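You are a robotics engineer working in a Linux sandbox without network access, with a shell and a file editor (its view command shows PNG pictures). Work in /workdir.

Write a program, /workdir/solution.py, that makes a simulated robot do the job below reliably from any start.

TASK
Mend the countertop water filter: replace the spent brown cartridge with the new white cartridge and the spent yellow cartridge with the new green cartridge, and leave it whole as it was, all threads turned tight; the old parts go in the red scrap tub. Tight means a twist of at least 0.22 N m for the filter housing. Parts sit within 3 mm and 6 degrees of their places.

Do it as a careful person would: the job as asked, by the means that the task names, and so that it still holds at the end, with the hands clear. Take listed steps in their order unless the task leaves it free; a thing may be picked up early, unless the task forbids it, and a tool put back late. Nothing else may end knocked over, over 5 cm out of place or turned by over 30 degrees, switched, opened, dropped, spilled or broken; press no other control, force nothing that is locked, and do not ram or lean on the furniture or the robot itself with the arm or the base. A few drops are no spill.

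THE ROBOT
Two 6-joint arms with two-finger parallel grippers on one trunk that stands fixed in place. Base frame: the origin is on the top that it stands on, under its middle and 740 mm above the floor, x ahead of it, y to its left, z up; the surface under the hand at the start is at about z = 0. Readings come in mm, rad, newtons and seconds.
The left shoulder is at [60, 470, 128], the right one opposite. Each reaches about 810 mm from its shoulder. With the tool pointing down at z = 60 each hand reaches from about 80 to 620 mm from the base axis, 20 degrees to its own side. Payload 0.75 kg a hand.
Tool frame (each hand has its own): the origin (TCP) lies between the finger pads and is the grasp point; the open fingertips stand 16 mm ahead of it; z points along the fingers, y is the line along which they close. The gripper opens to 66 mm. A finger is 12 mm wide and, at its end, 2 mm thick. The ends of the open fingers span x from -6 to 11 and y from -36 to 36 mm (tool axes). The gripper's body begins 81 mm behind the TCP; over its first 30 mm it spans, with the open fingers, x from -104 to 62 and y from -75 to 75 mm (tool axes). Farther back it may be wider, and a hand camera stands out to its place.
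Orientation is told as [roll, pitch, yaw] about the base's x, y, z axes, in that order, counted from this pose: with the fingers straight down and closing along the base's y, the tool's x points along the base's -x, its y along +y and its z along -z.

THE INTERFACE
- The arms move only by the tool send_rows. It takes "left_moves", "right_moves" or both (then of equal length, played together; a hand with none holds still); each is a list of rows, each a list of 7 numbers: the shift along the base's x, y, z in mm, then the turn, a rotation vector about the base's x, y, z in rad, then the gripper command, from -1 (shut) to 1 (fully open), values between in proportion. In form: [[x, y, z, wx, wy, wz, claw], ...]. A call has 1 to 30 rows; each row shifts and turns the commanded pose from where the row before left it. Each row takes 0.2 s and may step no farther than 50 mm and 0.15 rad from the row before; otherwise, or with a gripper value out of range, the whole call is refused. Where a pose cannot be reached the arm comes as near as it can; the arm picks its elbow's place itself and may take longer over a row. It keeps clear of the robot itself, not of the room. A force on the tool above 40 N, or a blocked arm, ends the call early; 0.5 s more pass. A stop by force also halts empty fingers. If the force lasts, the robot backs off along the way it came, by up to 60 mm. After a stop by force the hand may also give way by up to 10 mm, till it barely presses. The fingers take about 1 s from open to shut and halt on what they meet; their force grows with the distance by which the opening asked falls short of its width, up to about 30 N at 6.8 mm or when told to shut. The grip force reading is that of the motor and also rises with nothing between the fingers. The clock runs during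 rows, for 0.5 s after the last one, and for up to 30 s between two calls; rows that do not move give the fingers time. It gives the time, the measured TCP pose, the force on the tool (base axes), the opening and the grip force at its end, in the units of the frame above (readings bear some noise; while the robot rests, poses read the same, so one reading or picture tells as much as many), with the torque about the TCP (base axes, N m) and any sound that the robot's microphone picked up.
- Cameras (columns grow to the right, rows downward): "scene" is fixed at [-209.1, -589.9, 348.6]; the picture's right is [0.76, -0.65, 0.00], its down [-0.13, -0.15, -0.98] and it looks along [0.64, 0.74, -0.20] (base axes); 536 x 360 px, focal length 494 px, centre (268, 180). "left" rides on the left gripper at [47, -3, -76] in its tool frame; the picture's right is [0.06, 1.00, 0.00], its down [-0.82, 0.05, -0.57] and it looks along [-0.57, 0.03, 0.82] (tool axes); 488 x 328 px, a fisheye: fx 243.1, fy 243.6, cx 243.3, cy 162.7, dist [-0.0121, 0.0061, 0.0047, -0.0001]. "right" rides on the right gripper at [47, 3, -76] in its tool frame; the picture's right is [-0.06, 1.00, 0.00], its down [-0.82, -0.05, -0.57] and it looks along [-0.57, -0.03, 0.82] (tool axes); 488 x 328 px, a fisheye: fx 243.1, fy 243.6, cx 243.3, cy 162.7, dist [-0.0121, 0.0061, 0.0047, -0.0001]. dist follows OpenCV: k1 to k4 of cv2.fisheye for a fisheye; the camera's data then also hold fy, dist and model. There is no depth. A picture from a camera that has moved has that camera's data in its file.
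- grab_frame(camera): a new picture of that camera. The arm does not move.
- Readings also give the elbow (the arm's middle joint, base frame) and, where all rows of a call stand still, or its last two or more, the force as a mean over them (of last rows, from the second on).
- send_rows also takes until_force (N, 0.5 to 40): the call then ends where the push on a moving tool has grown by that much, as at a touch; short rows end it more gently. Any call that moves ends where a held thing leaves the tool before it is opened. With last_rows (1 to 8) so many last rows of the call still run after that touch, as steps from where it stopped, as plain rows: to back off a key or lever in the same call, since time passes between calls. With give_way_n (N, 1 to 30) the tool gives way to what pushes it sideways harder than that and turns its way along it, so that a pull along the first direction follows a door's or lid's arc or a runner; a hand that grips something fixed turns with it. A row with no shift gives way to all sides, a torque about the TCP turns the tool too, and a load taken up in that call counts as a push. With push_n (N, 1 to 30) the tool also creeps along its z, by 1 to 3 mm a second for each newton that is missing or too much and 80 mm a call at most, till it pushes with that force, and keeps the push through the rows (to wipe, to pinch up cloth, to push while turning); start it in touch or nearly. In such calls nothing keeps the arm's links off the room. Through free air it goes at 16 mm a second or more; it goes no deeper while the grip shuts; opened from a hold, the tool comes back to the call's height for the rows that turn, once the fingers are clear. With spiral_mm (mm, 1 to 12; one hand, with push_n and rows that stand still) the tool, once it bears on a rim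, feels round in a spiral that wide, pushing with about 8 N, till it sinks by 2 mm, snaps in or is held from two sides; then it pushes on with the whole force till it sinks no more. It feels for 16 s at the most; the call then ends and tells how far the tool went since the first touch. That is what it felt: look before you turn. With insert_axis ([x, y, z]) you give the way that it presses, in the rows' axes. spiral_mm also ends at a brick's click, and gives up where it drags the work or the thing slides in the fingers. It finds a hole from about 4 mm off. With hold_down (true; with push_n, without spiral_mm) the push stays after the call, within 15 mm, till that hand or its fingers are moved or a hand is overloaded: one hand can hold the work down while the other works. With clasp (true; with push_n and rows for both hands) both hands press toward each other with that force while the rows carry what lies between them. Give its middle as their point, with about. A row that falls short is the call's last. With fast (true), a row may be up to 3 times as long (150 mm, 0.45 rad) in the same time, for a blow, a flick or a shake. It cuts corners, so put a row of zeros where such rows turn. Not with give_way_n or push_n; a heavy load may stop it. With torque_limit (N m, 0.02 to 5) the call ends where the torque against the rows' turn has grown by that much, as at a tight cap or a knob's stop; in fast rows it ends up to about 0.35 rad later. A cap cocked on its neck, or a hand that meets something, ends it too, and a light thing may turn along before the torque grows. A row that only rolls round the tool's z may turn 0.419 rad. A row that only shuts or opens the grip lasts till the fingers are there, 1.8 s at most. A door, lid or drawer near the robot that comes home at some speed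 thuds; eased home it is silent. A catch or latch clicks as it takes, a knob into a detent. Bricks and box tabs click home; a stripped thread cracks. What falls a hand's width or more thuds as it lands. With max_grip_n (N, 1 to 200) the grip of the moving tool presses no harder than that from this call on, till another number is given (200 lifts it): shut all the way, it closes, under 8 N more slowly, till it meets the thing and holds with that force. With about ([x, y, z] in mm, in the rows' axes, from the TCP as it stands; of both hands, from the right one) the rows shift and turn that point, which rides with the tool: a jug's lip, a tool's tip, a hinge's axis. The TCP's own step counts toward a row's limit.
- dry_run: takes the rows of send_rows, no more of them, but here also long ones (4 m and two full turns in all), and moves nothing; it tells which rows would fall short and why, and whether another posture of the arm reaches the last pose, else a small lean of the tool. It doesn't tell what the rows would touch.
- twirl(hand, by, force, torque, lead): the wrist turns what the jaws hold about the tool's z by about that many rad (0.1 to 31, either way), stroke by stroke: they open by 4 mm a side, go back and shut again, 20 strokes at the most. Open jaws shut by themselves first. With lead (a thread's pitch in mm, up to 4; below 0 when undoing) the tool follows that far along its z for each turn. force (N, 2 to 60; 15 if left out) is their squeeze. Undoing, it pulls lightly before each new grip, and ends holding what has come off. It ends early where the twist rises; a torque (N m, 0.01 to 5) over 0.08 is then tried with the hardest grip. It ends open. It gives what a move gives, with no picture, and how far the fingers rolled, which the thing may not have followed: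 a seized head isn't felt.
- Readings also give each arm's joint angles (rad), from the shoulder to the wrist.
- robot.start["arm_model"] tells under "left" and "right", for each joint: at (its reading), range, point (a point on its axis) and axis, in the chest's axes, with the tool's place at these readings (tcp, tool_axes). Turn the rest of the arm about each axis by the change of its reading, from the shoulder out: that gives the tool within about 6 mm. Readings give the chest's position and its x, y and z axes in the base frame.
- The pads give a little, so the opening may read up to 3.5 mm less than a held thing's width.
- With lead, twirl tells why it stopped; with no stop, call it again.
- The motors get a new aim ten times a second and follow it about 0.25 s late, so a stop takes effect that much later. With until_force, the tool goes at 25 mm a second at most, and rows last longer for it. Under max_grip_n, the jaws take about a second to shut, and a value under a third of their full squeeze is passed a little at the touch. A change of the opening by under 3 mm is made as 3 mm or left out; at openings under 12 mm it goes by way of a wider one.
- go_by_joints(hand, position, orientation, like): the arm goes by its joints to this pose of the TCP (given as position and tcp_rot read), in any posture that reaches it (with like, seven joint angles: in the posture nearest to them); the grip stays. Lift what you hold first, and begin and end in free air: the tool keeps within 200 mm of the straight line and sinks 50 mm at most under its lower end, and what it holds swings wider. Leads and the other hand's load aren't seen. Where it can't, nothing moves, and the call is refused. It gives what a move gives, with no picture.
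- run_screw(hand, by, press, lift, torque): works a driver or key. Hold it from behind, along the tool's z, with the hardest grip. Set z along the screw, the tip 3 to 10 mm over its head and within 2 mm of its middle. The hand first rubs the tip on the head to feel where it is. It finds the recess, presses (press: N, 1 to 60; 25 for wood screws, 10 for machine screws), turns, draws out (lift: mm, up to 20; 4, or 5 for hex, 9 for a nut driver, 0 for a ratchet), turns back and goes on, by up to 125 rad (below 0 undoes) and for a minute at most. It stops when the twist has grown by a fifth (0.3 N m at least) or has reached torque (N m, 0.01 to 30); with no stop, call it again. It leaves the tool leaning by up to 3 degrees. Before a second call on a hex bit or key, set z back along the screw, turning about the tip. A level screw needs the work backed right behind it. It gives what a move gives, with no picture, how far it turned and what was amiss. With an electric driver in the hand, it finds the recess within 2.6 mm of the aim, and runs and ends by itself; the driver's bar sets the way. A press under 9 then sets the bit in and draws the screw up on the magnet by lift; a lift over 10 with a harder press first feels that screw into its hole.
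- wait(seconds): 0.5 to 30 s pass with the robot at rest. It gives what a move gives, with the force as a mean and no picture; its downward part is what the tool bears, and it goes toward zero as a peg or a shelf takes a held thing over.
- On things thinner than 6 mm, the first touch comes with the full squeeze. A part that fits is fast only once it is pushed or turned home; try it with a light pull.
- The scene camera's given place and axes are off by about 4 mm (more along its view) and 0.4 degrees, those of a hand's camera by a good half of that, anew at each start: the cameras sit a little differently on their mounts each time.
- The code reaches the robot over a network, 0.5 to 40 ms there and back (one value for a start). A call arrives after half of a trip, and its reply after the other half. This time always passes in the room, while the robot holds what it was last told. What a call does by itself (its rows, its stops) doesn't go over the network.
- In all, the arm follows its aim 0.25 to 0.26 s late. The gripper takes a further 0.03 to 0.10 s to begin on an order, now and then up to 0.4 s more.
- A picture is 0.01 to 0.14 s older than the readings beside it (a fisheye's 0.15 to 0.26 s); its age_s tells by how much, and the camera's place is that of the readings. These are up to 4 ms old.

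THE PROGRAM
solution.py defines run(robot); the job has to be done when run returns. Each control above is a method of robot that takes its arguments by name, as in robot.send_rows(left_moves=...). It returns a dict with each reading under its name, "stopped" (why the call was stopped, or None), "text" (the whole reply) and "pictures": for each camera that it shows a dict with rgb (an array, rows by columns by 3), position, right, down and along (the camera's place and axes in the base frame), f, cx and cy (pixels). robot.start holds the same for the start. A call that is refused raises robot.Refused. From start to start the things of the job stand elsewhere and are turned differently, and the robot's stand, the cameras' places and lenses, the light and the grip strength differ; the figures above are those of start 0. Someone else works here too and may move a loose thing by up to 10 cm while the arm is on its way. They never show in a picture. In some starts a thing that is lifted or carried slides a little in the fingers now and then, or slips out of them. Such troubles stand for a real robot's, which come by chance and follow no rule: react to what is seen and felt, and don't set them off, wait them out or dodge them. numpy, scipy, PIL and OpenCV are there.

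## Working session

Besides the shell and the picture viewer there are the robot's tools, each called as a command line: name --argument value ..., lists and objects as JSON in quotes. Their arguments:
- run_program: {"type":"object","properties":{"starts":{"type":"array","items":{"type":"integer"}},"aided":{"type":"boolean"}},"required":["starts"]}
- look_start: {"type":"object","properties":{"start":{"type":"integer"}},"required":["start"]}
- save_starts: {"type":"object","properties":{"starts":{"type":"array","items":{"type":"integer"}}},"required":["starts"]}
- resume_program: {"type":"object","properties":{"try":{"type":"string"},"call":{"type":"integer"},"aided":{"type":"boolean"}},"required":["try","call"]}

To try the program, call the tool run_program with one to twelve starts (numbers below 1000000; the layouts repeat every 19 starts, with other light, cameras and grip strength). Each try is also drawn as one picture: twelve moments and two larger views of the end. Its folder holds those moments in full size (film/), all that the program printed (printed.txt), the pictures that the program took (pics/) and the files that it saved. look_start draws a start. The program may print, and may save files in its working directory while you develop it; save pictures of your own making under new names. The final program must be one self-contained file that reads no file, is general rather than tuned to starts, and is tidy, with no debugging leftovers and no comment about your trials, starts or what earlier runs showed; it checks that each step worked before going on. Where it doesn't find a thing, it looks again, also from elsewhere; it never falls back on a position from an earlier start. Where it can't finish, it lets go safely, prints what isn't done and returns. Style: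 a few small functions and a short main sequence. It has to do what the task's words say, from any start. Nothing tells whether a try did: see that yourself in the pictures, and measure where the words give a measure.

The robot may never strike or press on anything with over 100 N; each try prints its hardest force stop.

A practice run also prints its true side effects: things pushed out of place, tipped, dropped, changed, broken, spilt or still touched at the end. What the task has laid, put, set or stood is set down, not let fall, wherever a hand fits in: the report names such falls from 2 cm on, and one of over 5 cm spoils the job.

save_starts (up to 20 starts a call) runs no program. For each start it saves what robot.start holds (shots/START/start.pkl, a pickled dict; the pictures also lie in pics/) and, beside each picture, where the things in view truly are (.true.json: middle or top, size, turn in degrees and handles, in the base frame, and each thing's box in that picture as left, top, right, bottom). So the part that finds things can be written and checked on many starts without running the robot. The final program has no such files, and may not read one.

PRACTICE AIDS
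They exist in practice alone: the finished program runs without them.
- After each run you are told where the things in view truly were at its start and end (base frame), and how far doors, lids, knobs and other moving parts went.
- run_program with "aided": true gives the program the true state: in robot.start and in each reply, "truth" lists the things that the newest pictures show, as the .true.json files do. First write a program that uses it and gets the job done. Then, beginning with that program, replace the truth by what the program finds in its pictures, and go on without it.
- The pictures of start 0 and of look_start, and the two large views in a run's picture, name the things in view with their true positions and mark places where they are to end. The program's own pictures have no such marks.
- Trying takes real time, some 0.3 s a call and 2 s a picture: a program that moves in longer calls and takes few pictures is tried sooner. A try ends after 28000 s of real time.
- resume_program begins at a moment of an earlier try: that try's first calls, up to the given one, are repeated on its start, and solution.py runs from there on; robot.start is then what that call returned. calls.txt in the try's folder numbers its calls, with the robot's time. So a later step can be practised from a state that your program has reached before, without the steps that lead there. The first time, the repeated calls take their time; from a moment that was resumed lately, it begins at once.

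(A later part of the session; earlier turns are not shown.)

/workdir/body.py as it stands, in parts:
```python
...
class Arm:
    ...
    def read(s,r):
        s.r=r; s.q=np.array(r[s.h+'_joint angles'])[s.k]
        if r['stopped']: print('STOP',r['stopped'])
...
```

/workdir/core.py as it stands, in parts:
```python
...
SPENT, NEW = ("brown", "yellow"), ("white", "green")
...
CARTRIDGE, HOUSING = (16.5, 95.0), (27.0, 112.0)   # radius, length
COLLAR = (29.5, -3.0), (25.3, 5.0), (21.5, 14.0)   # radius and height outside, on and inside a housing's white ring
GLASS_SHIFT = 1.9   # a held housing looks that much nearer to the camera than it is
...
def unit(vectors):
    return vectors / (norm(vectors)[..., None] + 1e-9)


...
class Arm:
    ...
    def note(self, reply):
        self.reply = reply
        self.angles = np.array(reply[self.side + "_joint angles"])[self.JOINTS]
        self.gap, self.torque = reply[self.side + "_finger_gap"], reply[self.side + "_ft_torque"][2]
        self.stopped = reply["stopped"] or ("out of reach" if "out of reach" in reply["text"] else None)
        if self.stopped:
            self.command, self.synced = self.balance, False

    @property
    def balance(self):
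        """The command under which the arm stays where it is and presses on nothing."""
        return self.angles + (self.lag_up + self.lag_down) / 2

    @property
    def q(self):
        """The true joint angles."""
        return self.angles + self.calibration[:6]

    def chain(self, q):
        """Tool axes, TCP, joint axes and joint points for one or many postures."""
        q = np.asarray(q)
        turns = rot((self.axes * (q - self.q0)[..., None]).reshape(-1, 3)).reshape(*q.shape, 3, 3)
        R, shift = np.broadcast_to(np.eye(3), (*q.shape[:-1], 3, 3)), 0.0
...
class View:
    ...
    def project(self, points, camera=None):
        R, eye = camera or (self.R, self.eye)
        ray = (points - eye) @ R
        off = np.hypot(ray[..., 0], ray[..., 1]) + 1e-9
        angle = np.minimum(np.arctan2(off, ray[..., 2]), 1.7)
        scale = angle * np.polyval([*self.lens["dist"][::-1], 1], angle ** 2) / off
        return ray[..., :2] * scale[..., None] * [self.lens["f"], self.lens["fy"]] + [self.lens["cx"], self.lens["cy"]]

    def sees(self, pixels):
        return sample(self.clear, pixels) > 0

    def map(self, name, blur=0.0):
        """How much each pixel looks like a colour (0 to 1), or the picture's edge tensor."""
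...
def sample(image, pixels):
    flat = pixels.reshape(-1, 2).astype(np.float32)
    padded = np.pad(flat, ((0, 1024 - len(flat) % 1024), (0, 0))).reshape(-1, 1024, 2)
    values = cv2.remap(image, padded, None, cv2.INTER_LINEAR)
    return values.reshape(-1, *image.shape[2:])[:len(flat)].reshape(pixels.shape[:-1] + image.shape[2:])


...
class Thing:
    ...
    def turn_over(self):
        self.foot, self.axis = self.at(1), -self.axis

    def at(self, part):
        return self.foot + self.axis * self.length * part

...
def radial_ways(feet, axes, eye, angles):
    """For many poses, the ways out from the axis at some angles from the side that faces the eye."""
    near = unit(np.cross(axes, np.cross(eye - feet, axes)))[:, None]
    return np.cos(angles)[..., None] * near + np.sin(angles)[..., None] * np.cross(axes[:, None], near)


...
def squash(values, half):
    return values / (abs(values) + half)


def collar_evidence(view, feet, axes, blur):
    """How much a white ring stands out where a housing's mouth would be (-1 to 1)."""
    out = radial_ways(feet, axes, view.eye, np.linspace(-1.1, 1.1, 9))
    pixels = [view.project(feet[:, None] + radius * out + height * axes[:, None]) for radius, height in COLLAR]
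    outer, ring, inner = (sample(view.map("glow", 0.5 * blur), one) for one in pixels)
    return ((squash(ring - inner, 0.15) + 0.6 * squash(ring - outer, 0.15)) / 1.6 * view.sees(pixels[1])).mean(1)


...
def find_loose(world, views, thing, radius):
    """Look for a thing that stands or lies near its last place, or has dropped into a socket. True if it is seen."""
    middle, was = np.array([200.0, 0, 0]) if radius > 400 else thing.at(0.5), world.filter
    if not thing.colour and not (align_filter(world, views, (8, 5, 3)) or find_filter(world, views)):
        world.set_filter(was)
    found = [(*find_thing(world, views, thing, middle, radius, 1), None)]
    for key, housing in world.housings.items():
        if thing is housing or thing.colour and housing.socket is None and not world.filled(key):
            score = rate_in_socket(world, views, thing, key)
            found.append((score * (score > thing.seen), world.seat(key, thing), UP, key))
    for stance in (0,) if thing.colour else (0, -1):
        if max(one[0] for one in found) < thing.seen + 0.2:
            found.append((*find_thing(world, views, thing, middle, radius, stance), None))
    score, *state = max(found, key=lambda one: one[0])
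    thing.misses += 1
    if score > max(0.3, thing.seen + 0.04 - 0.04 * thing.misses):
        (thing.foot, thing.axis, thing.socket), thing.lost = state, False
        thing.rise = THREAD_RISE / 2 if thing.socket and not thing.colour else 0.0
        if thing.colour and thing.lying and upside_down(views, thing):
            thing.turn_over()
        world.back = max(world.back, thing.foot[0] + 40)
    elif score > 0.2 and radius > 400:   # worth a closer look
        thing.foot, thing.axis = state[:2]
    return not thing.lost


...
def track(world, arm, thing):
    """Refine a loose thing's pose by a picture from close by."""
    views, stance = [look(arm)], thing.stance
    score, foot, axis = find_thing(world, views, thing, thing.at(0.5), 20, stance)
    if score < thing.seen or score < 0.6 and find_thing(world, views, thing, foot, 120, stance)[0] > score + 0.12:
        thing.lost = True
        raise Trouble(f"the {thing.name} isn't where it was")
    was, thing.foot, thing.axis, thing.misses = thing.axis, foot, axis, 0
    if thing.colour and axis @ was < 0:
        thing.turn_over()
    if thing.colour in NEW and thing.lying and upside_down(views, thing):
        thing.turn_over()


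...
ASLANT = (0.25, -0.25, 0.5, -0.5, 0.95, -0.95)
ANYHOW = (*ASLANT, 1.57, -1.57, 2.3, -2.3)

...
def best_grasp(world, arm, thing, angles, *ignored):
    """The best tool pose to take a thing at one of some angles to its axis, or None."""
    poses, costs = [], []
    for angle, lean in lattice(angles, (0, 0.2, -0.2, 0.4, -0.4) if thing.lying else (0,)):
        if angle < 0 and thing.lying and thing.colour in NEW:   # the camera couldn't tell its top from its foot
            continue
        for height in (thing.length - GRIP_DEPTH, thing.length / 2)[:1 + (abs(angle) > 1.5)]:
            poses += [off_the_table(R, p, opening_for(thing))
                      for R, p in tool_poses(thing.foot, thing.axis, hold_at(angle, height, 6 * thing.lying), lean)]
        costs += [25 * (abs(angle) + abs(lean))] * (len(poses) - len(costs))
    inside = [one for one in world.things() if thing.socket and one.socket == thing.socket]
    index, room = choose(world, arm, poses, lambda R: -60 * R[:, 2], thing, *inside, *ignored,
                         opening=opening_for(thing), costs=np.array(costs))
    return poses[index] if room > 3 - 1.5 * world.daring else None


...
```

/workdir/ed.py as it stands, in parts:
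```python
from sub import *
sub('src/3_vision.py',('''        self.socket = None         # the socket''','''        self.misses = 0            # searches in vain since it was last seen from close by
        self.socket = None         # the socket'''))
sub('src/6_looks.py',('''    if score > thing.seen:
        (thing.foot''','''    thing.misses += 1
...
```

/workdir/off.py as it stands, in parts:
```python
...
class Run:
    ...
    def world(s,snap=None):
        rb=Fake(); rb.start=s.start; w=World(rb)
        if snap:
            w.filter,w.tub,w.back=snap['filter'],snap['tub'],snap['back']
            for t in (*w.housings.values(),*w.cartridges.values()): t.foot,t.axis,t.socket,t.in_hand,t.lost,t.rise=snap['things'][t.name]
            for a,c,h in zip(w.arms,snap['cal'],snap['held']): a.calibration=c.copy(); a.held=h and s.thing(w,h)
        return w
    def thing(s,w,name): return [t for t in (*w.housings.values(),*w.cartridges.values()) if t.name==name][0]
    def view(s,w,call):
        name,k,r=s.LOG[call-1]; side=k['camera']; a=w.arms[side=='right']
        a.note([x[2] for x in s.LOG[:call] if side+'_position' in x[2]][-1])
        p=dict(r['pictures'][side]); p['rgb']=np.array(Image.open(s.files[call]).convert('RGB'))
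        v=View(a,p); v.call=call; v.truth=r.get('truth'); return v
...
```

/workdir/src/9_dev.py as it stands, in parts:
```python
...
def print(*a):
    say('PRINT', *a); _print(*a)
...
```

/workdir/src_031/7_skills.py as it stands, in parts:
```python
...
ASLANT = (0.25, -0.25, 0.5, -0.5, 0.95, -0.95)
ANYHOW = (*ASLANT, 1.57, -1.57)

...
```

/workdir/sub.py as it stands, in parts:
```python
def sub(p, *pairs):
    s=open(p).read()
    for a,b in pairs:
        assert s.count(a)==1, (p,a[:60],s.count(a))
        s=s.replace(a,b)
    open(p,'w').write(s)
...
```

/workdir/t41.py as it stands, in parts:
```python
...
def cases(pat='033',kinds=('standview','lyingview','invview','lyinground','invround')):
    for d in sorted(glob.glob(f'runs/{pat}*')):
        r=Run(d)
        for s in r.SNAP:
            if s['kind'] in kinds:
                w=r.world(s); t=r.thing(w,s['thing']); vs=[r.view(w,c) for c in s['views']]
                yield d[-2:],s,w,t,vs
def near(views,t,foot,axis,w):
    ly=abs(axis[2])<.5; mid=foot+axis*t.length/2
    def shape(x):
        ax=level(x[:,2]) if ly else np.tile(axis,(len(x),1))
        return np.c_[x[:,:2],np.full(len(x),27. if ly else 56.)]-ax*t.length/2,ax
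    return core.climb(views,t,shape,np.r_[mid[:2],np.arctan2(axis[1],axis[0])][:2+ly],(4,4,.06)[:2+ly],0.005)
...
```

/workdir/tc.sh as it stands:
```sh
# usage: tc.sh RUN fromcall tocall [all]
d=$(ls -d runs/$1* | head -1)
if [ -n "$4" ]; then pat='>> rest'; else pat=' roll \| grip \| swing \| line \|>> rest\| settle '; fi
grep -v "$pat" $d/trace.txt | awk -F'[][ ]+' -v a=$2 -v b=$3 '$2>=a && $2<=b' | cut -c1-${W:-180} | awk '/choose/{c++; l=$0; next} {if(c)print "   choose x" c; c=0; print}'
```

View /workdir/v/m.png

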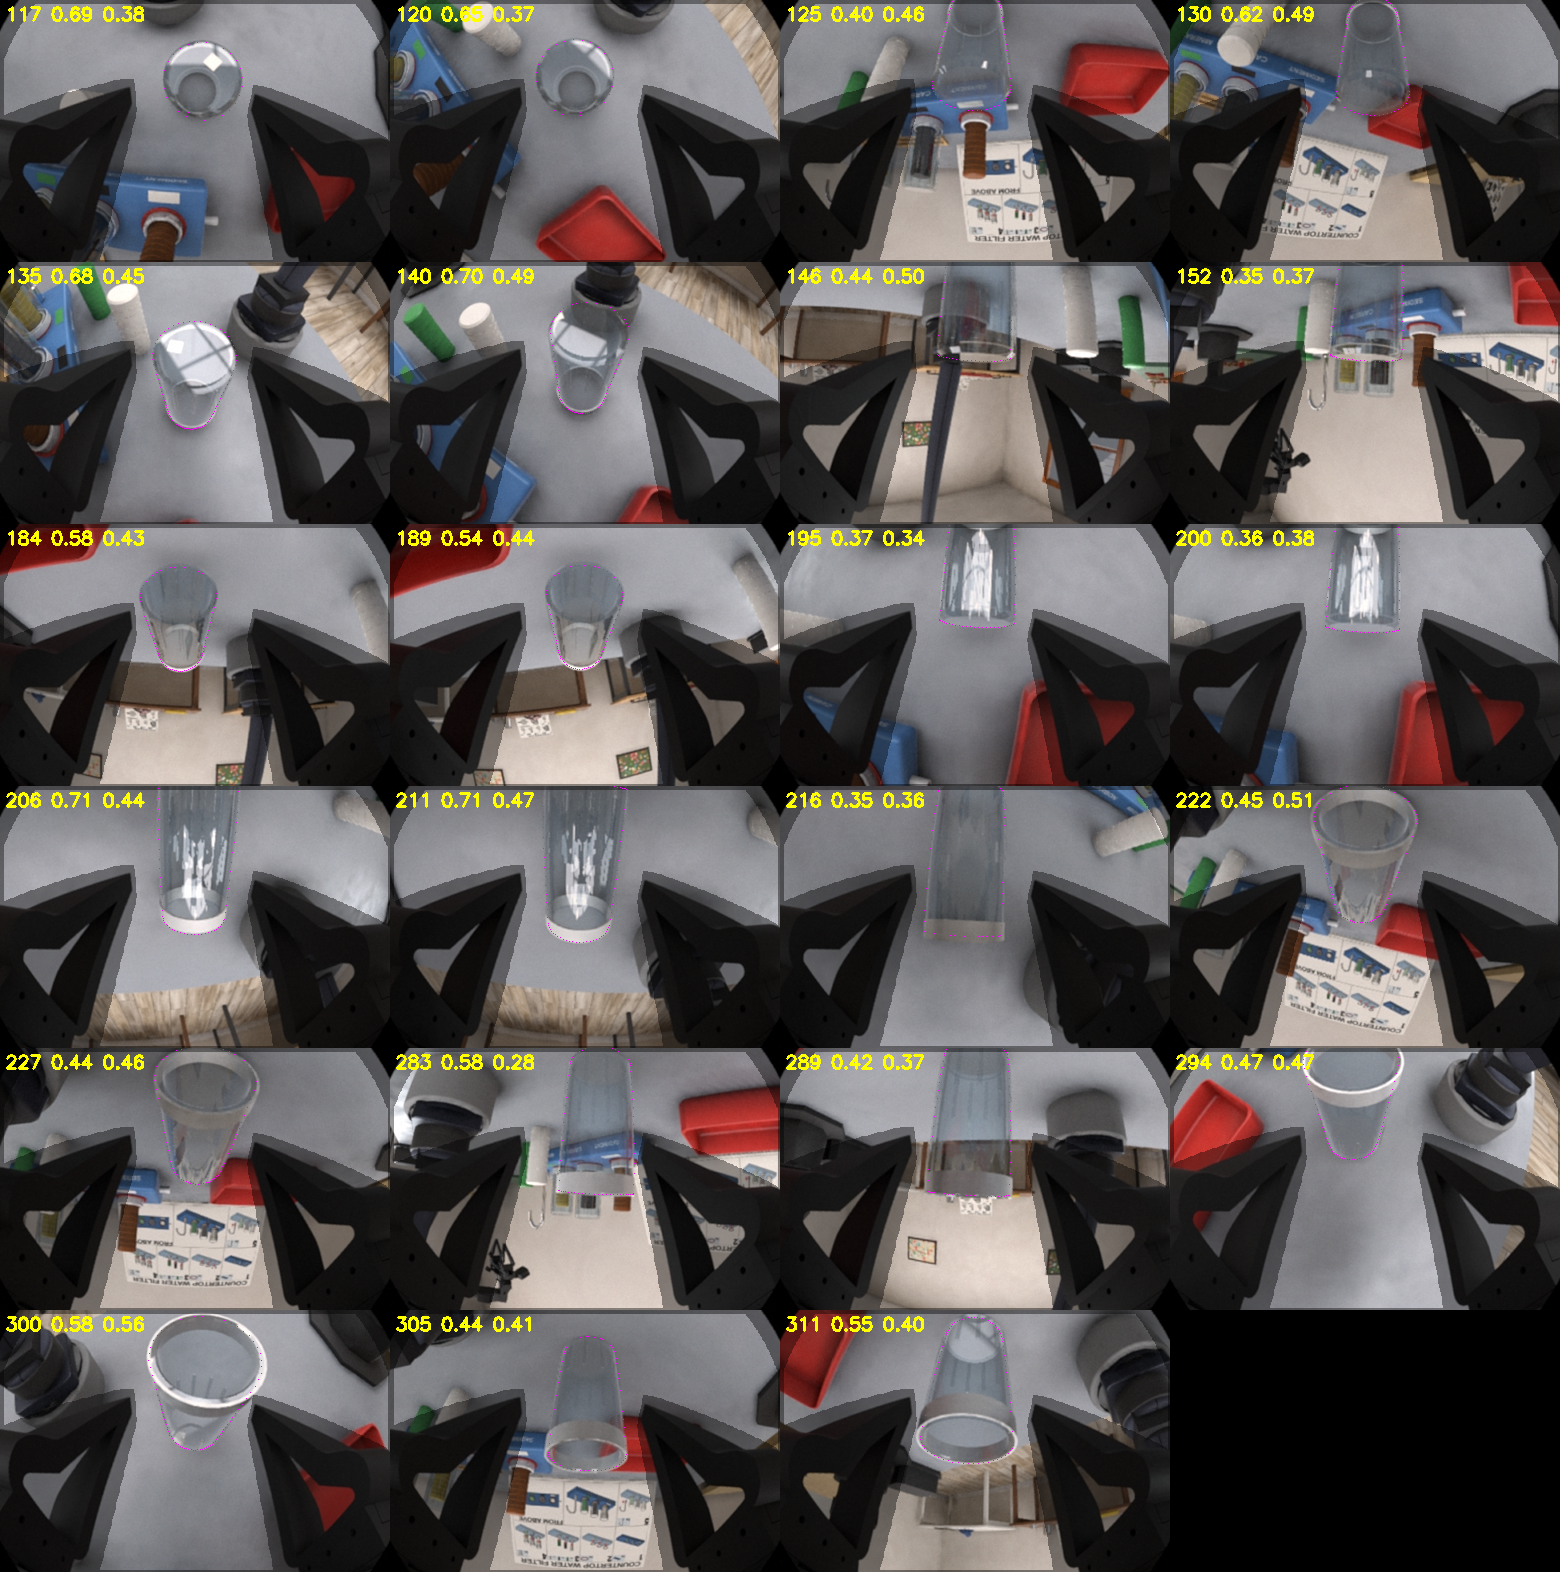

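```bash
cd /workdir && cat > t42.py <<'EOF'
from t41 import *
C=[c for c in cases(kinds=('standview','lyingview','lyinground'))]
r=Run('031_start54')
for s in r.SNAP:
    if s['kind']=='track' and s['call']==235:
        w=r.world(s); t=r.thing(w,s['thing']); t.foot,t.axis=np.array([235.,157,27]),unit(np.array([-48.,28.6,0])); t.turn_over(); s['angle']=-2.2; C.append(('54',s,w,t,[r.view(w,235)]))
def make(mode):
    def collar(view, feet, axes, blur):
        out = radial_ways(feet, axes, view.eye, np.linspace(-1.1, 1.1, 9))
        side = np.sign(((view.eye - feet) * axes).sum(1))[:,None,None]
        if mode==0: pts=[(r,h) for r,h in COLLAR]
        if mode==1: pts=[(25.3+(r-25.3)*side,h) for r,h in COLLAR]
        if mode==2: pts=[(np.where(side>0,r,r2),np.where(side>0,h,h2)) for (r,h),(r2,h2) in zip(COLLAR,((22,-3),(27,5),(29.5,15)))]
        if mode==3: pts=[(np.where(side>0,r,r2),np.where(side>0,h,h2)) for (r,h),(r2,h2) in zip(COLLAR,((20,-3),(26,2),(29,15)))]
        pixels = [view.project(feet[:, None] + radius * out + height * axes[:, None]) for radius, height in pts]
        outer, ring, inner = (sample(view.map("glow", 0.5 * blur), one) for one in pixels)
        return ((squash(ring - inner, 0.15) + 0.6 * squash(ring - outer, 0.15)) / 1.6 * view.sees(pixels[1])).mean(1)
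    return collar
for n,s,w,t,vs in C:
    if s.get('angle') and -2<s['angle']<0 or s['kind']=='standview': continue
    o=[]
    for m in range(4):
        core.collar_evidence=make(m)
        a=near(vs,t,t.foot,t.axis,w); b=near(vs,t,t.at(1),-t.axis,w); o.append('%.2f %.2f'%(a[0],b[0]))
    print(n,s['call'],s.get('angle'),' | '.join(o))
EOF
python3 t42.py; cat t33.py | head -60
```

```text
61 187 0.5 0.61 0.52 | 0.61 0.47 | 0.61 0.56 | 0.61 0.54
61 192 0.5 0.42 0.40 | 0.42 0.36 | 0.42 0.40 | 0.42 0.42
61 197 0.95 0.78 0.51 | 0.78 0.44 | 0.78 0.50 | 0.78 0.46
61 202 0.95 0.76 0.43 | 0.76 0.50 | 0.76 0.48 | 0.76 0.48
61 219 1.57 0.76 0.48 | 0.76 0.48 | 0.76 0.48 | 0.76 0.48
61 224 1.57 0.68 0.51 | 0.68 0.51 | 0.68 0.51 | 0.68 0.51
61 244 None 0.65 0.43 | 0.65 0.43 | 0.65 0.43 | 0.65 0.43
62 184 0.95 0.58 0.43 | 0.58 0.42 | 0.58 0.52 | 0.58 0.38
62 189 0.95 0.54 0.44 | 0.54 0.44 | 0.54 0.49 | 0.54 0.45
62 206 1.57 0.71 0.44 | 0.71 0.44 | 0.71 0.44 | 0.71 0.44
62 211 1.57 0.71 0.47 | 0.71 0.47 | 0.71 0.47 | 0.71 0.47
62 216 2.2 0.35 0.36 | 0.35 0.36 | 0.35 0.36 | 0.35 0.36
62 222 -2.2 0.45 0.51 | 0.50 0.51 | 0.54 0.51 | 0.46 0.51
62 227 -2.2 0.44 0.46 | 0.48 0.46 | 0.51 0.46 | 0.46 0.46
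62 248 None 0.64 0.40 | 0.64 0.40 | 0.64 0.40 | 0.64 0.40
63 191 0.95 0.52 0.50 | 0.52 0.29 | 0.52 0.50 | 0.52 0.35
63 196 0.95 0.52 0.47 | 0.52 0.41 | 0.52 0.48 | 0.52 0.39
63 201 1.57 0.55 0.38 | 0.55 0.38 | 0.55 0.38 | 0.55 0.38
63 206 1.57 0.64 0.38 | 0.64 0.38 | 0.64 0.38 | 0.64 0.38
63 211 2.2 0.70 0.39 | 0.70 0.39 | 0.70 0.39 | 0.70 0.39
63 216 2.2 0.63 0.36 | 0.63 0.36 | 0.63 0.36 | 0.63 0.36
63 222 -2.2 0.38 0.45 | 0.60 0.45 | 0.63 0.45 | 0.59 0.45
63 227 -2.2 0.51 0.38 | 0.59 0.38 | 0.63 0.38 | 0.57 0.38
63 233 2.6 0.47 0.37 | 0.51 0.37 | 0.56 0.37 | 0.50 0.37
63 254 None 0.65 0.41 | 0.66 0.41 | 0.66 0.41 | 0.66 0.41
64 193 0.5 0.58 0.45 | 0.58 0.49 | 0.58 0.46 | 0.58 0.50
64 198 0.5 0.54 0.48 | 0.54 0.47 | 0.54 0.54 | 0.54 0.50
64 203 0.95 0.77 0.52 | 0.77 0.59 | 0.77 0.54 | 0.77 0.58
64 208 0.95 0.78 0.53 | 0.78 0.59 | 0.78 0.54 | 0.78 0.60
64 225 1.57 0.73 0.59 | 0.73 0.59 | 0.73 0.59 | 0.73 0.59
64 230 1.57 0.80 0.57 | 0.80 0.57 | 0.80 0.57 | 0.80 0.57
64 250 None 0.75 0.51 | 0.75 0.51 | 0.75 0.51 | 0.75 0.51
54 235 -2.2 0.39 0.61 | 0.79 0.61 | 0.79 0.61 | 0.79 0.61
"""kinematic mock: can fetch() get a lying thing into the wanted hand?"""
from lay import *
import core, collections
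C=core
def send(s,commands,**o):
    s.command=np.array(commands[-1]); s.angles=s.command.copy(); s.stopped=None
    s.gap=s.opening if s.opening>0 else s.gap; return True
Arm.send=send; Arm.sync=lambda s:None
def lower(s,h,b=0):
    R,p=s.pose(); s.line(R,p+UP*(h-s.tip_place[2])); return 0.0
Arm.lower=lower
def close_on(arm,t): N["dare"]=max(N["dare"],W["w"].daring); arm.opening=0; arm.gap=2*t.radius-2; N['pick']+=1
C.close_on=close_on; C.look=lambda arm:None
def track(w,a,t):
    if t.lying: t.axis=unit(t.axis*[1,1,0]); t.foot=t.foot*[1,1,0]+UP*t.radius
    else: t.axis=UP; t.foot=t.foot*[1,1,0]
C.track=track; C.track_filter=lambda w,a:None
N=collections.Counter(); _wo=C.way_out; W={}
def way_out(w,t,*a):
    r=_wo(w,t,*a); W['way']=r; return r
C.way_out=way_out
def locate(w):
    for t in w.things():
        if t.lost: t.foot=t.foot+W['way']; t.lost=False; N['drag']+=1
C.locate=locate
def case(i):
    rng=np.random.default_rng(i); s=sorted(layouts())[i%len(layouts())]; w=world_of(s); N.clear(); W["w"]=w
    side=rng.integers(2); key=SPENT[side]; arm=w.arms[side]
    for a in w.arms:
        a.lag_up*=0; a.lag_down*=0; a.command=a.angles=a.solve(DOWN,a.shoulder*[1,.9,0]+[200,0,290]); a.synced=True
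    if side:
        t=w.cartridges['white']; t.socket='brown'; b=w.cartridges['brown']; b.socket=None; b.axis=level(w.tub[2]+np.pi/2); b.foot=placed(w.tub,[18,-47,20.5]); w.set_filter(w.filter)
    h=w.housings[key]; h.socket=None
    if KIND=='h': th=h
    else:
        h.foot=free_spots(w,h,w.seat(key,h)*[1,1,0],arm)[0]; w.cartridges[key].socket=None
        th=w.cartridges[NEW[side]]; w.cartridges[key].foot=None
    th.lost=True
    while True:
        mid=w.seat(key,th)*[1,1,0]+np.r_[rng.normal(0,110,2)+[-50,0],th.radius]; ax=level(rng.uniform(0,2*np.pi)); foot=mid-ax*th.length/2
        b=w.back; w.back+=20; room=w.vacant(np.linspace(foot+ax*8,foot+ax*(th.length-8),9)).min()-th.radius; w.back=b
        if room>-2 and mid[0]>-40 and not w.in_tub(mid[None,:2])[0]: break
    th.foot,th.axis,th.lost=foot,ax,False; w.back=max(w.back,foot[0]+40); t0=time.time(); res='ok'; N['dare']=0
    for k in range(3):
        try:
            if k: C.recover(w); N['retry']+=1
            C.fetch(w,arm,th); res='ok'; break
        except Trouble as e: res=str(e)
    return i,s,side,res,relative(w.filter,mid)[:2].round(),mid[:2].round(),round(np.degrees(np.arctan2(ax[1],ax[0]))),dict(N),round(time.time()-t0,1)
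if __name__=='__main__':
    from multiprocessing import Pool
    KIND=sys.argv[1]; ids=list(map(int,sys.argv[3:])) or range(int(sys.argv[2]))
    out=Pool(2).map(case,ids,1); bad=[o for o in out if o[3]!='ok']
    print(len(bad),'of',len(out),'fail; picks',collections.Counter(o[7].get('pick',0) for o in out if o[3]=='ok'),'drags',sum(o[7].get('drag',0) for o in out),'retries',sum(o[7].get('retry',0) for o in out),'dared',sum(o[7]['dare']>0 for o in out),'max t',max(o[8] for o in out))
    for o in bad[:28]: print(*o)
```

```bash
cd /workdir && cp src_031/3_vision.py src_031/6_looks.py src_031/5_moves.py src_031/9_dev.py src/ && cat > /tmp/ed2.py <<'EOF'
from sub import *
sub('src/7_skills.py', ("ANYHOW = (*ASLANT, 1.57, -1.57, 2.3, -2.3)", "ANYHOW = (*ASLANT, 1.57, -1.57)"),
("""        if angle < 0 and thing.lying and thing.colour in NEW:   # the camera couldn't tell its top from its foot
            continue
""", """        blind = angle < 0 and (thing.lying or not thing.colour) and thing.colour not in SPENT   # to its foot
        if blind and thing.colour:
            continue
"""),
("costs += [25 * (abs(angle) + abs(lean))] * (len(poses) - len(costs))", "costs += [25 * (abs(angle) + abs(lean) + blind)] * (len(poses) - len(costs))"))
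sub('src/3_vision.py',
("""    pixels = [view.project(feet[:, None] + radius * out + height * axes[:, None]) for radius, height in COLLAR]
""", """    side = np.sign(((view.eye - feet) * axes).sum(1))[:, None, None]   # step across the line of sight
    pixels = [view.project(feet[:, None] + (COLLAR[0] - 0.48 * side * step) * out + (COLLAR[1] + step) * axes[:, None])
              for step in (-8.3, 0, 8.7)]
"""),
("""    @property
    def lying(self):""", """    @property
    def needed(self):
        \"\"\"The evidence that will do for it; less after each search that was in vain.\"\"\"
        return max(0.3, self.seen - 0.05 * self.misses)

    @property
    def lying(self):"""))
sub('src/1_head.py', ("COLLAR = (29.5, -3.0), (25.3, 5.0), (21.5, 14.0)   # radius and height outside, on and inside a housing's white ring",
 "COLLAR = 25.3, 5.0   # radius and height of a housing's white ring"))
sub('src/6_looks.py',
("""    thing.misses += 1
    if score > max(0.3, thing.seen + 0.04 - 0.04 * thing.misses):
""", """    if score > thing.needed:
"""),
("""        thing.foot, thing.axis = state[:2]
    return""", """        thing.foot, thing.axis = state[:2]
    thing.misses += 1
    return"""),
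("if score < thing.seen or score < 0.6 and", "if score < thing.needed or score < 0.6 and"),
("""    if thing.colour and axis @ was < 0:
""", """    if axis @ was < 0 and (thing.colour or score < 0.6):
"""))
EOF
python3 /tmp/ed2.py && sh build.sh && sed -n '/^def find_loose/,/^def overview/p;/^def track(/,/^def track_filter/p' core.py
```

```text
1629 core.py
def find_loose(world, views, thing, radius):
    """Look for a thing that stands or lies near its last place, or has dropped into a socket. True if it is seen."""
    middle, was = np.array([200.0, 0, 0]) if radius > 400 else thing.at(0.5), world.filter
    if not thing.colour and not (align_filter(world, views, (8, 5, 3)) or find_filter(world, views)):
        world.set_filter(was)
    found = [(*find_thing(world, views, thing, middle, radius, False), None)]
    for key, housing in world.housings.items():
        if thing is housing or thing.colour and housing.socket is None and not world.filled(key):
            score = rate_in_socket(world, views, thing, key)
            found.append((score * (score > thing.seen), world.seat(key, thing), UP, key))
    if max(one[0] for one in found) < thing.seen + 0.2:
        found.append((*find_thing(world, views, thing, middle, radius, True), None))
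    score, *state = max(found, key=lambda one: one[0])
    if score > thing.needed:
        (thing.foot, thing.axis, thing.socket), thing.lost = state, False
        thing.rise = THREAD_RISE / 2 if thing.socket and not thing.colour else 0.0
        if thing.colour and thing.lying and upside_down(views, thing):
            thing.turn_over()
        world.back = max(world.back, thing.foot[0] + 40)
    elif score > 0.2 and radius > 400:   # worth a closer look
        thing.foot, thing.axis = state[:2]
    thing.misses += 1
    return not thing.lost


def overview(world):
def track(world, arm, thing):
    """Refine a loose thing's pose by a picture from close by."""
    views, lying = [look(arm)], thing.lying
    score, foot, axis = find_thing(world, views, thing, thing.at(0.5), 20, lying)
    if score < thing.needed or score < 0.6 and find_thing(world, views, thing, foot, 120, lying)[0] > score + 0.12:
        thing.lost = True
        raise Trouble(f"the {thing.name} isn't where it was")
    was, thing.foot, thing.axis, thing.misses = thing.axis, foot, axis, 0
    if axis @ was < 0 and (thing.colour or score < 0.6):
        thing.turn_over()
    if thing.colour in NEW and lying and upside_down(views, thing):
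        thing.turn_over()


def track_filter(world, arm):
```

```bash
cd /workdir && for s in 53 60; do grep -n "PRINT" runs/031_start$s/trace.txt | cut -c1-150; done
```

```text
2:[1 t=1] PRINT plan {'housing of the yellow cartridge': [34, 0]}
201:[196 t=310] PRINT Mishap: the housing of the brown cartridge doesn't find its thread
297:[269 t=456] PRINT dropped housing of the yellow cartridge from [244.6, -161.7, 282.0]
298:[269 t=456] PRINT Mishap: the right arm was stopped: DEV DROP
394:[360 t=597] PRINT Mishap: the filter isn't where it was
523:[460 t=774] PRINT The filter is mended.
2:[1 t=1] PRINT plan {'housing of the yellow cartridge': [45, 0], 'housing of the brown cartridge': [33, 0]}
91:[102 t=172] PRINT dropped housing of the brown cartridge from [206.7, 234.8, 199.6]
92:[102 t=172] PRINT Mishap: the left arm was stopped: DEV DROP
175:[182 t=281] PRINT Mishap: the white cartridge doesn't go into its socket
1835:[336 t=544] PRINT dropped housing of the yellow cartridge from [214.0, -145.8, 278.2]
1836:[336 t=544] PRINT Mishap: the right arm was stopped: DEV DROP
2075:[524 t=867] PRINT The filter is mended.
```

```bash
cd /workdir && W=215 sh tc.sh 031_start53 172 215 all | grep -v "choose x" | sed 's/  */ /g' | head -52;
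```

```text
[172 t=277] line l 1 p [128.8 131.8 97.4] tip z 97.4 miss [-0.9 0.4 0.4] 0.2 F [2.0, -1.7, 4.4] T [0.1, 0.07, -0.03] j6 1.36 gap 66.0 
[173 t=278] settle l 1 p [129.4 131.8 95.7] tip z 95.7 miss [-0.3 0.3 -1.3] 0.2 F [0.5, -1.0, 3.6] T [0.12, 0.11, 0.08] j6 1.36 gap 66.0 
[174 t=280] grip l 1 p [129.8 132.5 95.7] tip z 95.7 F [-0.6, 5.2, 2.2] T [-0.17, -0.07, 0.12] j6 1.37 gap 52.2 
[175 t=282] line l 1 p [130.1 132.1 136.3] tip z 40.6 miss [ 0.3 -0.4 0.6] 0.1 F [0.1, 1.1, -7.8] T [-0.13, -0.07, 0.1] j6 1.36 gap 52.2 
[177 t=283] hold housing of the brown cartridge 0.66 [ 0.8 -0.2 93.7] -0.8 gap 52.2 est [130.4 132. 99.3] tilt 0.3 err [ 0.4 -0. 2.3] truetilt 0
[178 t=286] line l 1 p [107.8 238.7 142.1] tip z 48.5 miss [ 0.2 -2.3 3.3] 0.7 F [3.6, -8.1, 0.8] T [-0.15, -0.01, -0.03] j6 1.36 gap 52.2 
[179 t=289] swing l 1 p [245.5 113.4 236.9] tip z 143.2 F [-5.8, 10.3, -6.8] T [-0.06, -0.11, 0.08] j6 1.08 gap 52.2 
[180 t=292] line l 1 p [297.9 18.6 237. ] tip z 143.4 miss [-0.8 0.7 -1.6] 0.4 F [-10.5, 18.7, -10.4] T [-0.14, -0.03, 0.04] j6 1.08 gap 52.2 
[182 t=293] hold housing of the brown cartridge 0.77 [ 1.3 -1.1 93.4] -1.1 gap 52.2 est [298.3 17.5 200.2] tilt 0.3 err [0.3 3.5 1.2] truetilt 1
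[182 t=293] align 1 True filter [301.7 -65.9] 0.1 fit 202/0.92 err [1.7 4.1]
[183 t=294] settle l 1 p [300.2 19.1 236. ] tip z 142.5 miss [ 1.1 -0.1 -1.6] 0.7 F [-9.9, 18.0, -11.2] T [-0.17, 0.0, -0.03] j6 1.08 gap 52.2 
[184 t=297] line l 1 p [298.5 20.4 149.3] tip z 55.9 miss [ -2. 2.3 -11.1] 1.5 F [7.8, -18.1, 3.6] T [0.17, 0.03, 0.0] j6 1.08 gap 52.2 
[186 t=298] hold housing of the brown cartridge 0.76 [ 1.1 -0.4 93.4] -1.1 gap 52.2 est [298.2 20.6 111.3] tilt 1.6 err [0.2 2.6 1.3] truetilt 1
[186 t=298] align 1 True filter [301. -67.6] -0.0 fit 143/0.92 err [1. 2.4]
[187 t=299] line l 1 p [299. 18.2 146. ] tip z 52.6 miss [ 0.1 1. -2.8] 0.5 F [9.2, -18.8, 1.9] T [0.48, 0.21, 0.01] j6 1.08 gap 52.2 
[191 t=303] settle l 5 p [299.5 18.1 146.4] tip z 52.9 miss [ 1.1 0.4 -2.4] 0.0 F [6.5, -11.0, -1.2] T [0.76, -0.12, 0.06] j6 1.08 gap 52.2 
[192 t=304] line l 1 p [298.5 18.3 145.5] tip z 52.0 miss [-0.4 0.6 -2. ] 0.3 F [2.4, -1.0, -3.2] T [-0.42, -0.35, -0.05] j6 1.08 gap 52.2 
[193 t=305] lower l 1 p [298.3 18.2 146.5] tip z 53.0 F [7.7, -13.1, 1.8] T [0.12, -0.05, -0.03] j6 1.08 gap 52.2 2.0364705808604526
[194 t=307] roll l 1 p [298.2 18.3 146.4] tip z 53.0 F [9.8, -16.7, 4.3] T [0.08, -0.09, -0.08] j6 1.32 gap 52.2 True
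[194 t=307] on_thread False [298.8 17.2 53. ] -0.08 est [298.2 20.6 111.3] tilt 1.6 err [-0.8 4.6 4.3] truetilt 1
[195 t=308] lower l 1 p [298. 18.8 146.3] tip z 52.8 F [9.6, -14.2, 7.2] T [0.27, -0.08, -0.11] j6 1.32 gap 52.2 1.8370966587270203
[196 t=310] roll l 1 p [298.1 18.5 146.9] tip z 53.5 F [5.7, -8.3, 4.3] T [0.12, -0.18, -0.09] j6 1.57 gap 52.2 True
[196 t=310] on_thread False [299.2 16.5 53.5] -0.09 est [298.2 20.6 111.3] tilt 1.6 err [0.2 3.6 4.3] truetilt 1
[196 t=310] PRINT Mishap: the housing of the brown cartridge doesn't find its thread
[196 t=310] >> recover 
[197 t=313] line l 1 p [296. 18.1 237. ] tip z 143.6 miss [-2.6 -0.5 0.6] 0.3 F [-9.1, 19.5, -11.8] T [-0.12, -0.04, 0.05] j6 1.58 gap 52.2 
[197 t=313] >> close_housing left brown
[197 t=313] >> put_on left housing of the brown cartridge brown
[198 t=316] line l 1 p [243.6 115.7 242. ] tip z 148.6 miss [-1.5 -0.5 5. ] 0.4 F [5.7, -11.1, 3.7] T [0.13, 0.14, -0.11] j6 1.57 gap 52.2 
[199 t=318] swing l 1 p [246.5 115.4 241.2] tip z 147.8 F [-5.2, 10.9, -8.0] T [-0.15, 0.04, 0.1] j6 1.09 gap 52.2 
[200 t=320] line l 1 p [299.6 17. 236.5] tip z 143.1 miss [ 0.6 -0.8 -1.9] 0.3 F [-10.4, 18.3, -11.1] T [-0.05, -0.11, 0.1] j6 1.08 gap 52.2 
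[202 t=322] hold housing of the brown cartridge 0.73 [ 0.4 -0.6 94.3] -0.8 gap 52.2 est [300.4 16.7 198.6] tilt 0.0 err [1.4 3.7 1.6] truetilt 1
[202 t=322] align 1 True filter [301.4 -65.2] 0.2 fit 196/0.88 err [1.4 3.8]
[203 t=323] line l 1 p [298.8 18.5 231. ] tip z 136.8 miss [ 0.4 -1.4 -5.8] 0.4 F [10.9, -21.9, 8.4] T [0.1, 0.07, 0.07] j6 1.08 gap 52.2 
[204 t=324] line l 1 p [297.7 21.4 233. ] tip z 138.8 miss [-1. 2.3 -3.8] 0.9 F [1.6, -5.1, -3.4] T [-0.08, 0.01, 0.1] j6 1.08 gap 52.2 
[205 t=325] settle l 3 p [298.6 19.7 235.4] tip z 141.2 miss [ 0.6 -0.8 -1.4] 0.1 F [8.9, -16.8, 5.9] T [0.09, 0.11, 0.07] j6 1.07 gap 52.2 
[206 t=328] line l 1 p [296.2 19.2 163.7] tip z 69.4 miss [-2.3 -2.1 2.4] 0.5 F [9.7, -17.5, 5.0] T [0.14, -0.01, -0.07] j6 1.08 gap 52.2 
[208 t=328] hold housing of the brown cartridge 0.75 [ 1.1 -0.2 94.7] -1.2 gap 52.2 est [296.5 19.1 124.3] tilt 0.7 err [ 0.5 3.1 -0.7] truetilt 1
[208 t=328] align 1 True filter [301.2 -66. ] 0.1 fit 163/0.98 err [1.2 3. ]
[209 t=330] line l 1 p [299.1 20.2 163.1] tip z 68.4 miss [1.1 0.6 0.1] 0.3 F [-6.5, 12.9, -4.4] T [0.08, 0.14, 0.1] j6 1.07 gap 52.2 
[212 t=333] settle l 4 p [299. 19.1 162.5] tip z 67.8 miss [ 0.7 -0.4 -0.5] 0.1 F [-4.8, 7.4, -2.9] T [0.08, 0.13, 0.1] j6 1.08 gap 52.2 
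[213 t=334] line l 1 p [299.6 18.8 147.3] tip z 52.6 miss [ 1.5 -0.7 -1.4] 0.2 F [6.2, -14.2, 8.1] T [0.63, 0.25, 0.05] j6 1.08 gap 52.2 
[214 t=335] lower l 1 p [298.6 18.5 147.3] tip z 52.6 F [6.4, -13.6, 10.6] T [0.62, 0.26, 0.07] j6 1.08 gap 52.2 1.607773605227024
[215 t=336] ! send_rows stopped in row 3 (left hand): the torque grew by the amount asked; the commanded pose is now the measured one stopped in row 3 (left hand): the torque grew by the amount asked; the command
[215 t=336] roll l 1 p [298.8 18.6 147.3] tip z 52.6 F [-1.0, 0.2, -0.2] T [0.06, 0.11, 0.17] j6 1.11 gap 52.2 False
[215 t=336] on_thread True [300.3 17.6 52.6] 0.17 est [296.5 19.1 124.3] tilt 0.7 err [-2.5 3.1 17.3] truetilt 0
```

```bash
cd /workdir && W=215 sh tc.sh 031_start60 166 198 all | grep -v "choose x" | sed 's/  */ /g' | head -40; echo; W=200 sh tc.sh 031_start53 352 362 | sed 's/  */ /g'
```

```text
[166 t=262] hold white cartridge 0.75 [ 1.1 -0.6 76.9] -0.4 gap 30.2 est [132.4 148.5 87.7] tilt 0.8 err [ 3.4 -0.5 0.7] truetilt 0
[167 t=264] line l 1 p [133. 149.6 161.6] tip z 84.7 miss [-0.1 0.9 -0.5] 0.1 F [0.1, -0.7, -6.6] T [-0.08, -0.06, 0.06] j6 1.39 gap 30.2 
[168 t=267] swing l 1 p [302.2 17.8 161.5] tip z 84.6 F [-8.7, 13.8, -5.4] T [-0.12, -0.1, 0.1] j6 1.13 gap 30.2 
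[170 t=268] hold white cartridge 0.71 [ 0.7 -0.6 77.2] -0.3 gap 30.2 est [302.4 17.4 131.8] tilt 0.2 err [ 3.4 -1.6 -0.2] truetilt 1
[170 t=268] align 1 True filter [302.7 -70.6] -0.3 fit 139/0.90 err [ 2.7 -0.6]
[171 t=270] line l 1 p [304.4 14.8 162.4] tip z 85.2 miss [ 1. -0.3 0.9] 0.2 F [-9.0, 14.2, -6.0] T [-0.08, -0.09, 0.13] j6 1.13 gap 30.2 
[171 t=270] settle l 1 p [304.4 14.8 162.4] tip z 85.2 miss [ 1. -0.3 0.9] 0.2 F [-9.0, 14.2, -6.0] T [-0.08, -0.09, 0.13] j6 1.13 gap 30.2 
[172 t=271] line l 1 p [304. 14.4 141. ] tip z 63.8 miss [ 0.4 -0.1 -3.2] 0.3 F [1.1, -1.8, 2.8] T [0.08, 0.09, -0.02] j6 1.13 gap 30.2 
[174 t=272] hold white cartridge 0.72 [ 0.6 -0.5 77.5] -0.2 gap 30.2 est [303.7 14. 111. ] tilt 0.3 err [ 2.7 -2. 0. ] truetilt 1
[174 t=272] align 1 True filter [302.2 -71.6] -0.4 fit 129/0.93 err [ 2.2 -1.6]
[179 t=278] line l 1 p [304.8 12.3 139.7] tip z 62.3 miss [ 1.7 -1.9 -1.2] 0.2 F [-2.6, 5.1, -5.0] T [-0.04, 0.0, 0.02] j6 1.13 gap 30.2 
[179 t=278] settle l 5 p [304.8 12.3 139.7] tip z 62.3 miss [ 1.7 -1.9 -1.2] 0.2 F [-2.6, 5.1, -5.0] T [-0.04, 0.0, 0.02] j6 1.13 gap 30.2 
[180 t=279] line l 1 p [305.4 11. 136.6] tip z 59.2 miss [ 2.9 -4. 5.2] 0.9 F [6.4, -13.3, 7.2] T [0.17, 0.16, 0.13] j6 1.13 gap 30.2 
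[182 t=281] lower l 2 p [305. 11.7 137.2] tip z 59.7 F [4.2, -9.2, 11.6] T [0.34, 0.21, 0.06] j6 1.13 gap 30.2 21.732821672593488
[182 t=281] PRINT Mishap: the white cartridge doesn't go into its socket
[182 t=281] >> recover 
[183 t=284] line l 1 p [304. 13.5 221. ] tip z 143.5 miss [-1.2 2.3 0.5] 0.4 F [-9.3, 17.2, -8.6] T [-0.08, -0.09, 0.08] j6 1.12 gap 30.2 
[183 t=284] >> insert left white cartridge brown
[184 t=286] swing l 1 p [305.2 11.3 160.2] tip z 82.8 F [8.9, -14.8, 2.5] T [0.08, -0.05, -0.03] j6 1.12 gap 30.2 
[186 t=287] hold white cartridge 0.69 [ 0.7 -0.6 77.2] -0.3 gap 30.2 est [304.8 10.9 129.9] tilt 0.2 err [ 3.8 -1.1 -0.1] truetilt 1
[186 t=287] align 1 True filter [303. -70.9] -0.3 fit 137/0.92 err [ 3. -0.9]
[187 t=288] line l 1 p [302.9 14.7 158.8] tip z 81.6 miss [-1.1 0.1 -0.9] 0.2 F [6.4, -12.7, 0.5] T [-0.04, -0.07, -0.06] j6 1.12 gap 30.2 
[187 t=288] settle l 1 p [302.9 14.7 158.8] tip z 81.6 miss [-1.1 0.1 -0.9] 0.2 F [6.4, -12.7, 0.5] T [-0.04, -0.07, -0.06] j6 1.12 gap 30.2 
[188 t=289] line l 1 p [304. 14.3 147.1] tip z 69.9 miss [ 0.4 -0.4 2.9] 0.1 F [6.3, -12.1, 2.7] T [0.04, 0.09, -0.05] j6 1.12 gap 30.2 
[190 t=290] hold white cartridge 0.69 [ 0.8 -0.5 77.3] -0.6 gap 30.2 est [303.8 14.2 116.6] tilt 0.3 err [ 3.8 -0.8 -1.4] truetilt 1
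[190 t=290] align 1 True filter [302.5 -70.5] -0.3 fit 133/0.94 err [ 2.5 -0.5]
[190 t=290] settle l 0 p [303.9 14.7 146.5] tip z 69.1 miss [ 0.5 -0.3 0. ] 0.3 F [6.6, -10.9, 3.0] T [0.06, 0.1, -0.07] j6 1.12 gap 30.2 
[191 t=292] line l 1 p [302.5 15.1 129.3] tip z 51.9 miss [-1. 0.3 -2.1] 0.4 F [6.4, -12.0, 2.0] T [0.09, 0.1, -0.1] j6 1.12 gap 30.2 
[196 t=298] lower l 5 p [302.3 15.4 115.6] tip z 38.2 F [6.1, -11.8, 5.7] T [0.27, 0.18, -0.06] j6 1.12 gap 30.2 0.22496856982910174
[196 t=298] >> let_go left
[198 t=300] grip l 1 p [302.7 13.6 115.3] tip z 115.3 F [4.4, -8.7, 2.3] T [0.04, -0.05, -0.01] j6 1.12 gap 53.3 

[354 t=591] hold green cartridge 0.83 [-2.3 0. 80.5] 0.7 gap 30.6 est [ 293.5 -105.9 246.7] tilt 0.8 err [ 2.5 4.1 -0.3] truetilt 0
[357 t=594] hold green cartridge 0.83 [-2.2 -0.1 80. ] 0.7 gap 30.6 est [ 292.2 -106.3 247.2] tilt 0.9 err [2.2 4.7 0.2] truetilt 1
[360 t=597] hold green cartridge 0.87 [-2.3 0.1 80.4] 0.7 gap 30.6 est [ 290.9 -107.8 247.4] tilt 1.0 err [1.9 4.2 0.4] truetilt 1
[360 t=597] slab blue 0.37
[360 t=597] align 6 True filter [301.1 -65.3] 0.4 fit 338/0.93 err [1.1 3.7]
[360 t=597] align 6 True filter [301.3 -64.8] 0.3 fit 675/0.92 err [1.3 4.2]
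[360 t=597] PRINT Mishap: the filter isn't where it was
[360 t=597] >> recover 
[361 t=599] >> insert right green cartridge yellow
```

```bash
cd /workdir && for f in src/[1-7]*.py; do awk -v f=$f 'length>120{print f":"NR": "$0}' $f; done; python3 - <<'EOF'
import ast,re,collections
s=open('core.py').read(); t=ast.parse(s)
names=collections.Counter(re.findall(r'\b\w+\b',s))
for n in ast.walk(t):
    if isinstance(n,(ast.FunctionDef,ast.ClassDef)) and names[n.name]<2: print('unused',n.name)
    if isinstance(n,ast.Name) and isinstance(n.ctx,ast.Store) and names[n.id]<2: print('unused var',n.id,n.lineno)
    if isinstance(n,ast.Attribute) and isinstance(n.ctx,ast.Store) and names[n.attr]<2: print('unused attr',n.attr,n.lineno)
    if isinstance(n,ast.FunctionDef):
        used={m.id for m in ast.walk(n) if isinstance(m,ast.Name) and isinstance(m.ctx,ast.Load)}
        for a in n.args.args:
            if a.arg not in used and a.arg!='self': print('unused arg',n.name,a.arg)
        for m in ast.walk(n):
            if isinstance(m,ast.Name) and isinstance(m.ctx,ast.Store) and m.id not in used and m.id!='_': print('unused local',n.name,m.id)
EOF
```

```text
src/3_vision.py:329:     pixels = view.project(np.hstack([(feet + axes * height)[:, None] + thing.radius * out for height in (9, 16, 24, 33)]))
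src/3_vision.py:439:     return climb(views, thing, lambda x: (foot + x, np.tile(UP, (len(x), 1))), np.zeros(3), (1.5, 1.5, play), 0.01)[0] - 0.07 * (not thing.colour)
src/3_vision.py:450:     return trials[np.argmax(scores - 0.003 * trials[:, 0] ** 2 - np.interp(trials[:, 2], [-20, 0, 8], [0.11, 0, 0.02])), 2]
src/4_world.py:18:         self.fixtures = [self.mast, Thing("mast foot", (49, 48), np.zeros(3)), Thing("mast joint", (38, 110), np.zeros(3))]
src/5_moves.py:67:     up, across, down = (clearance(world, arm, np.linspace(a, b, count)) for a, b, count in zip(path, path[1:], (6, 25, 6)))
src/5_moves.py:77:     for height, pull in sorted(lattice([45, 85, 130, 175, 225, 280][0 if arm.held else 2:], [0, 50, 110]).tolist(), key=sum):
```

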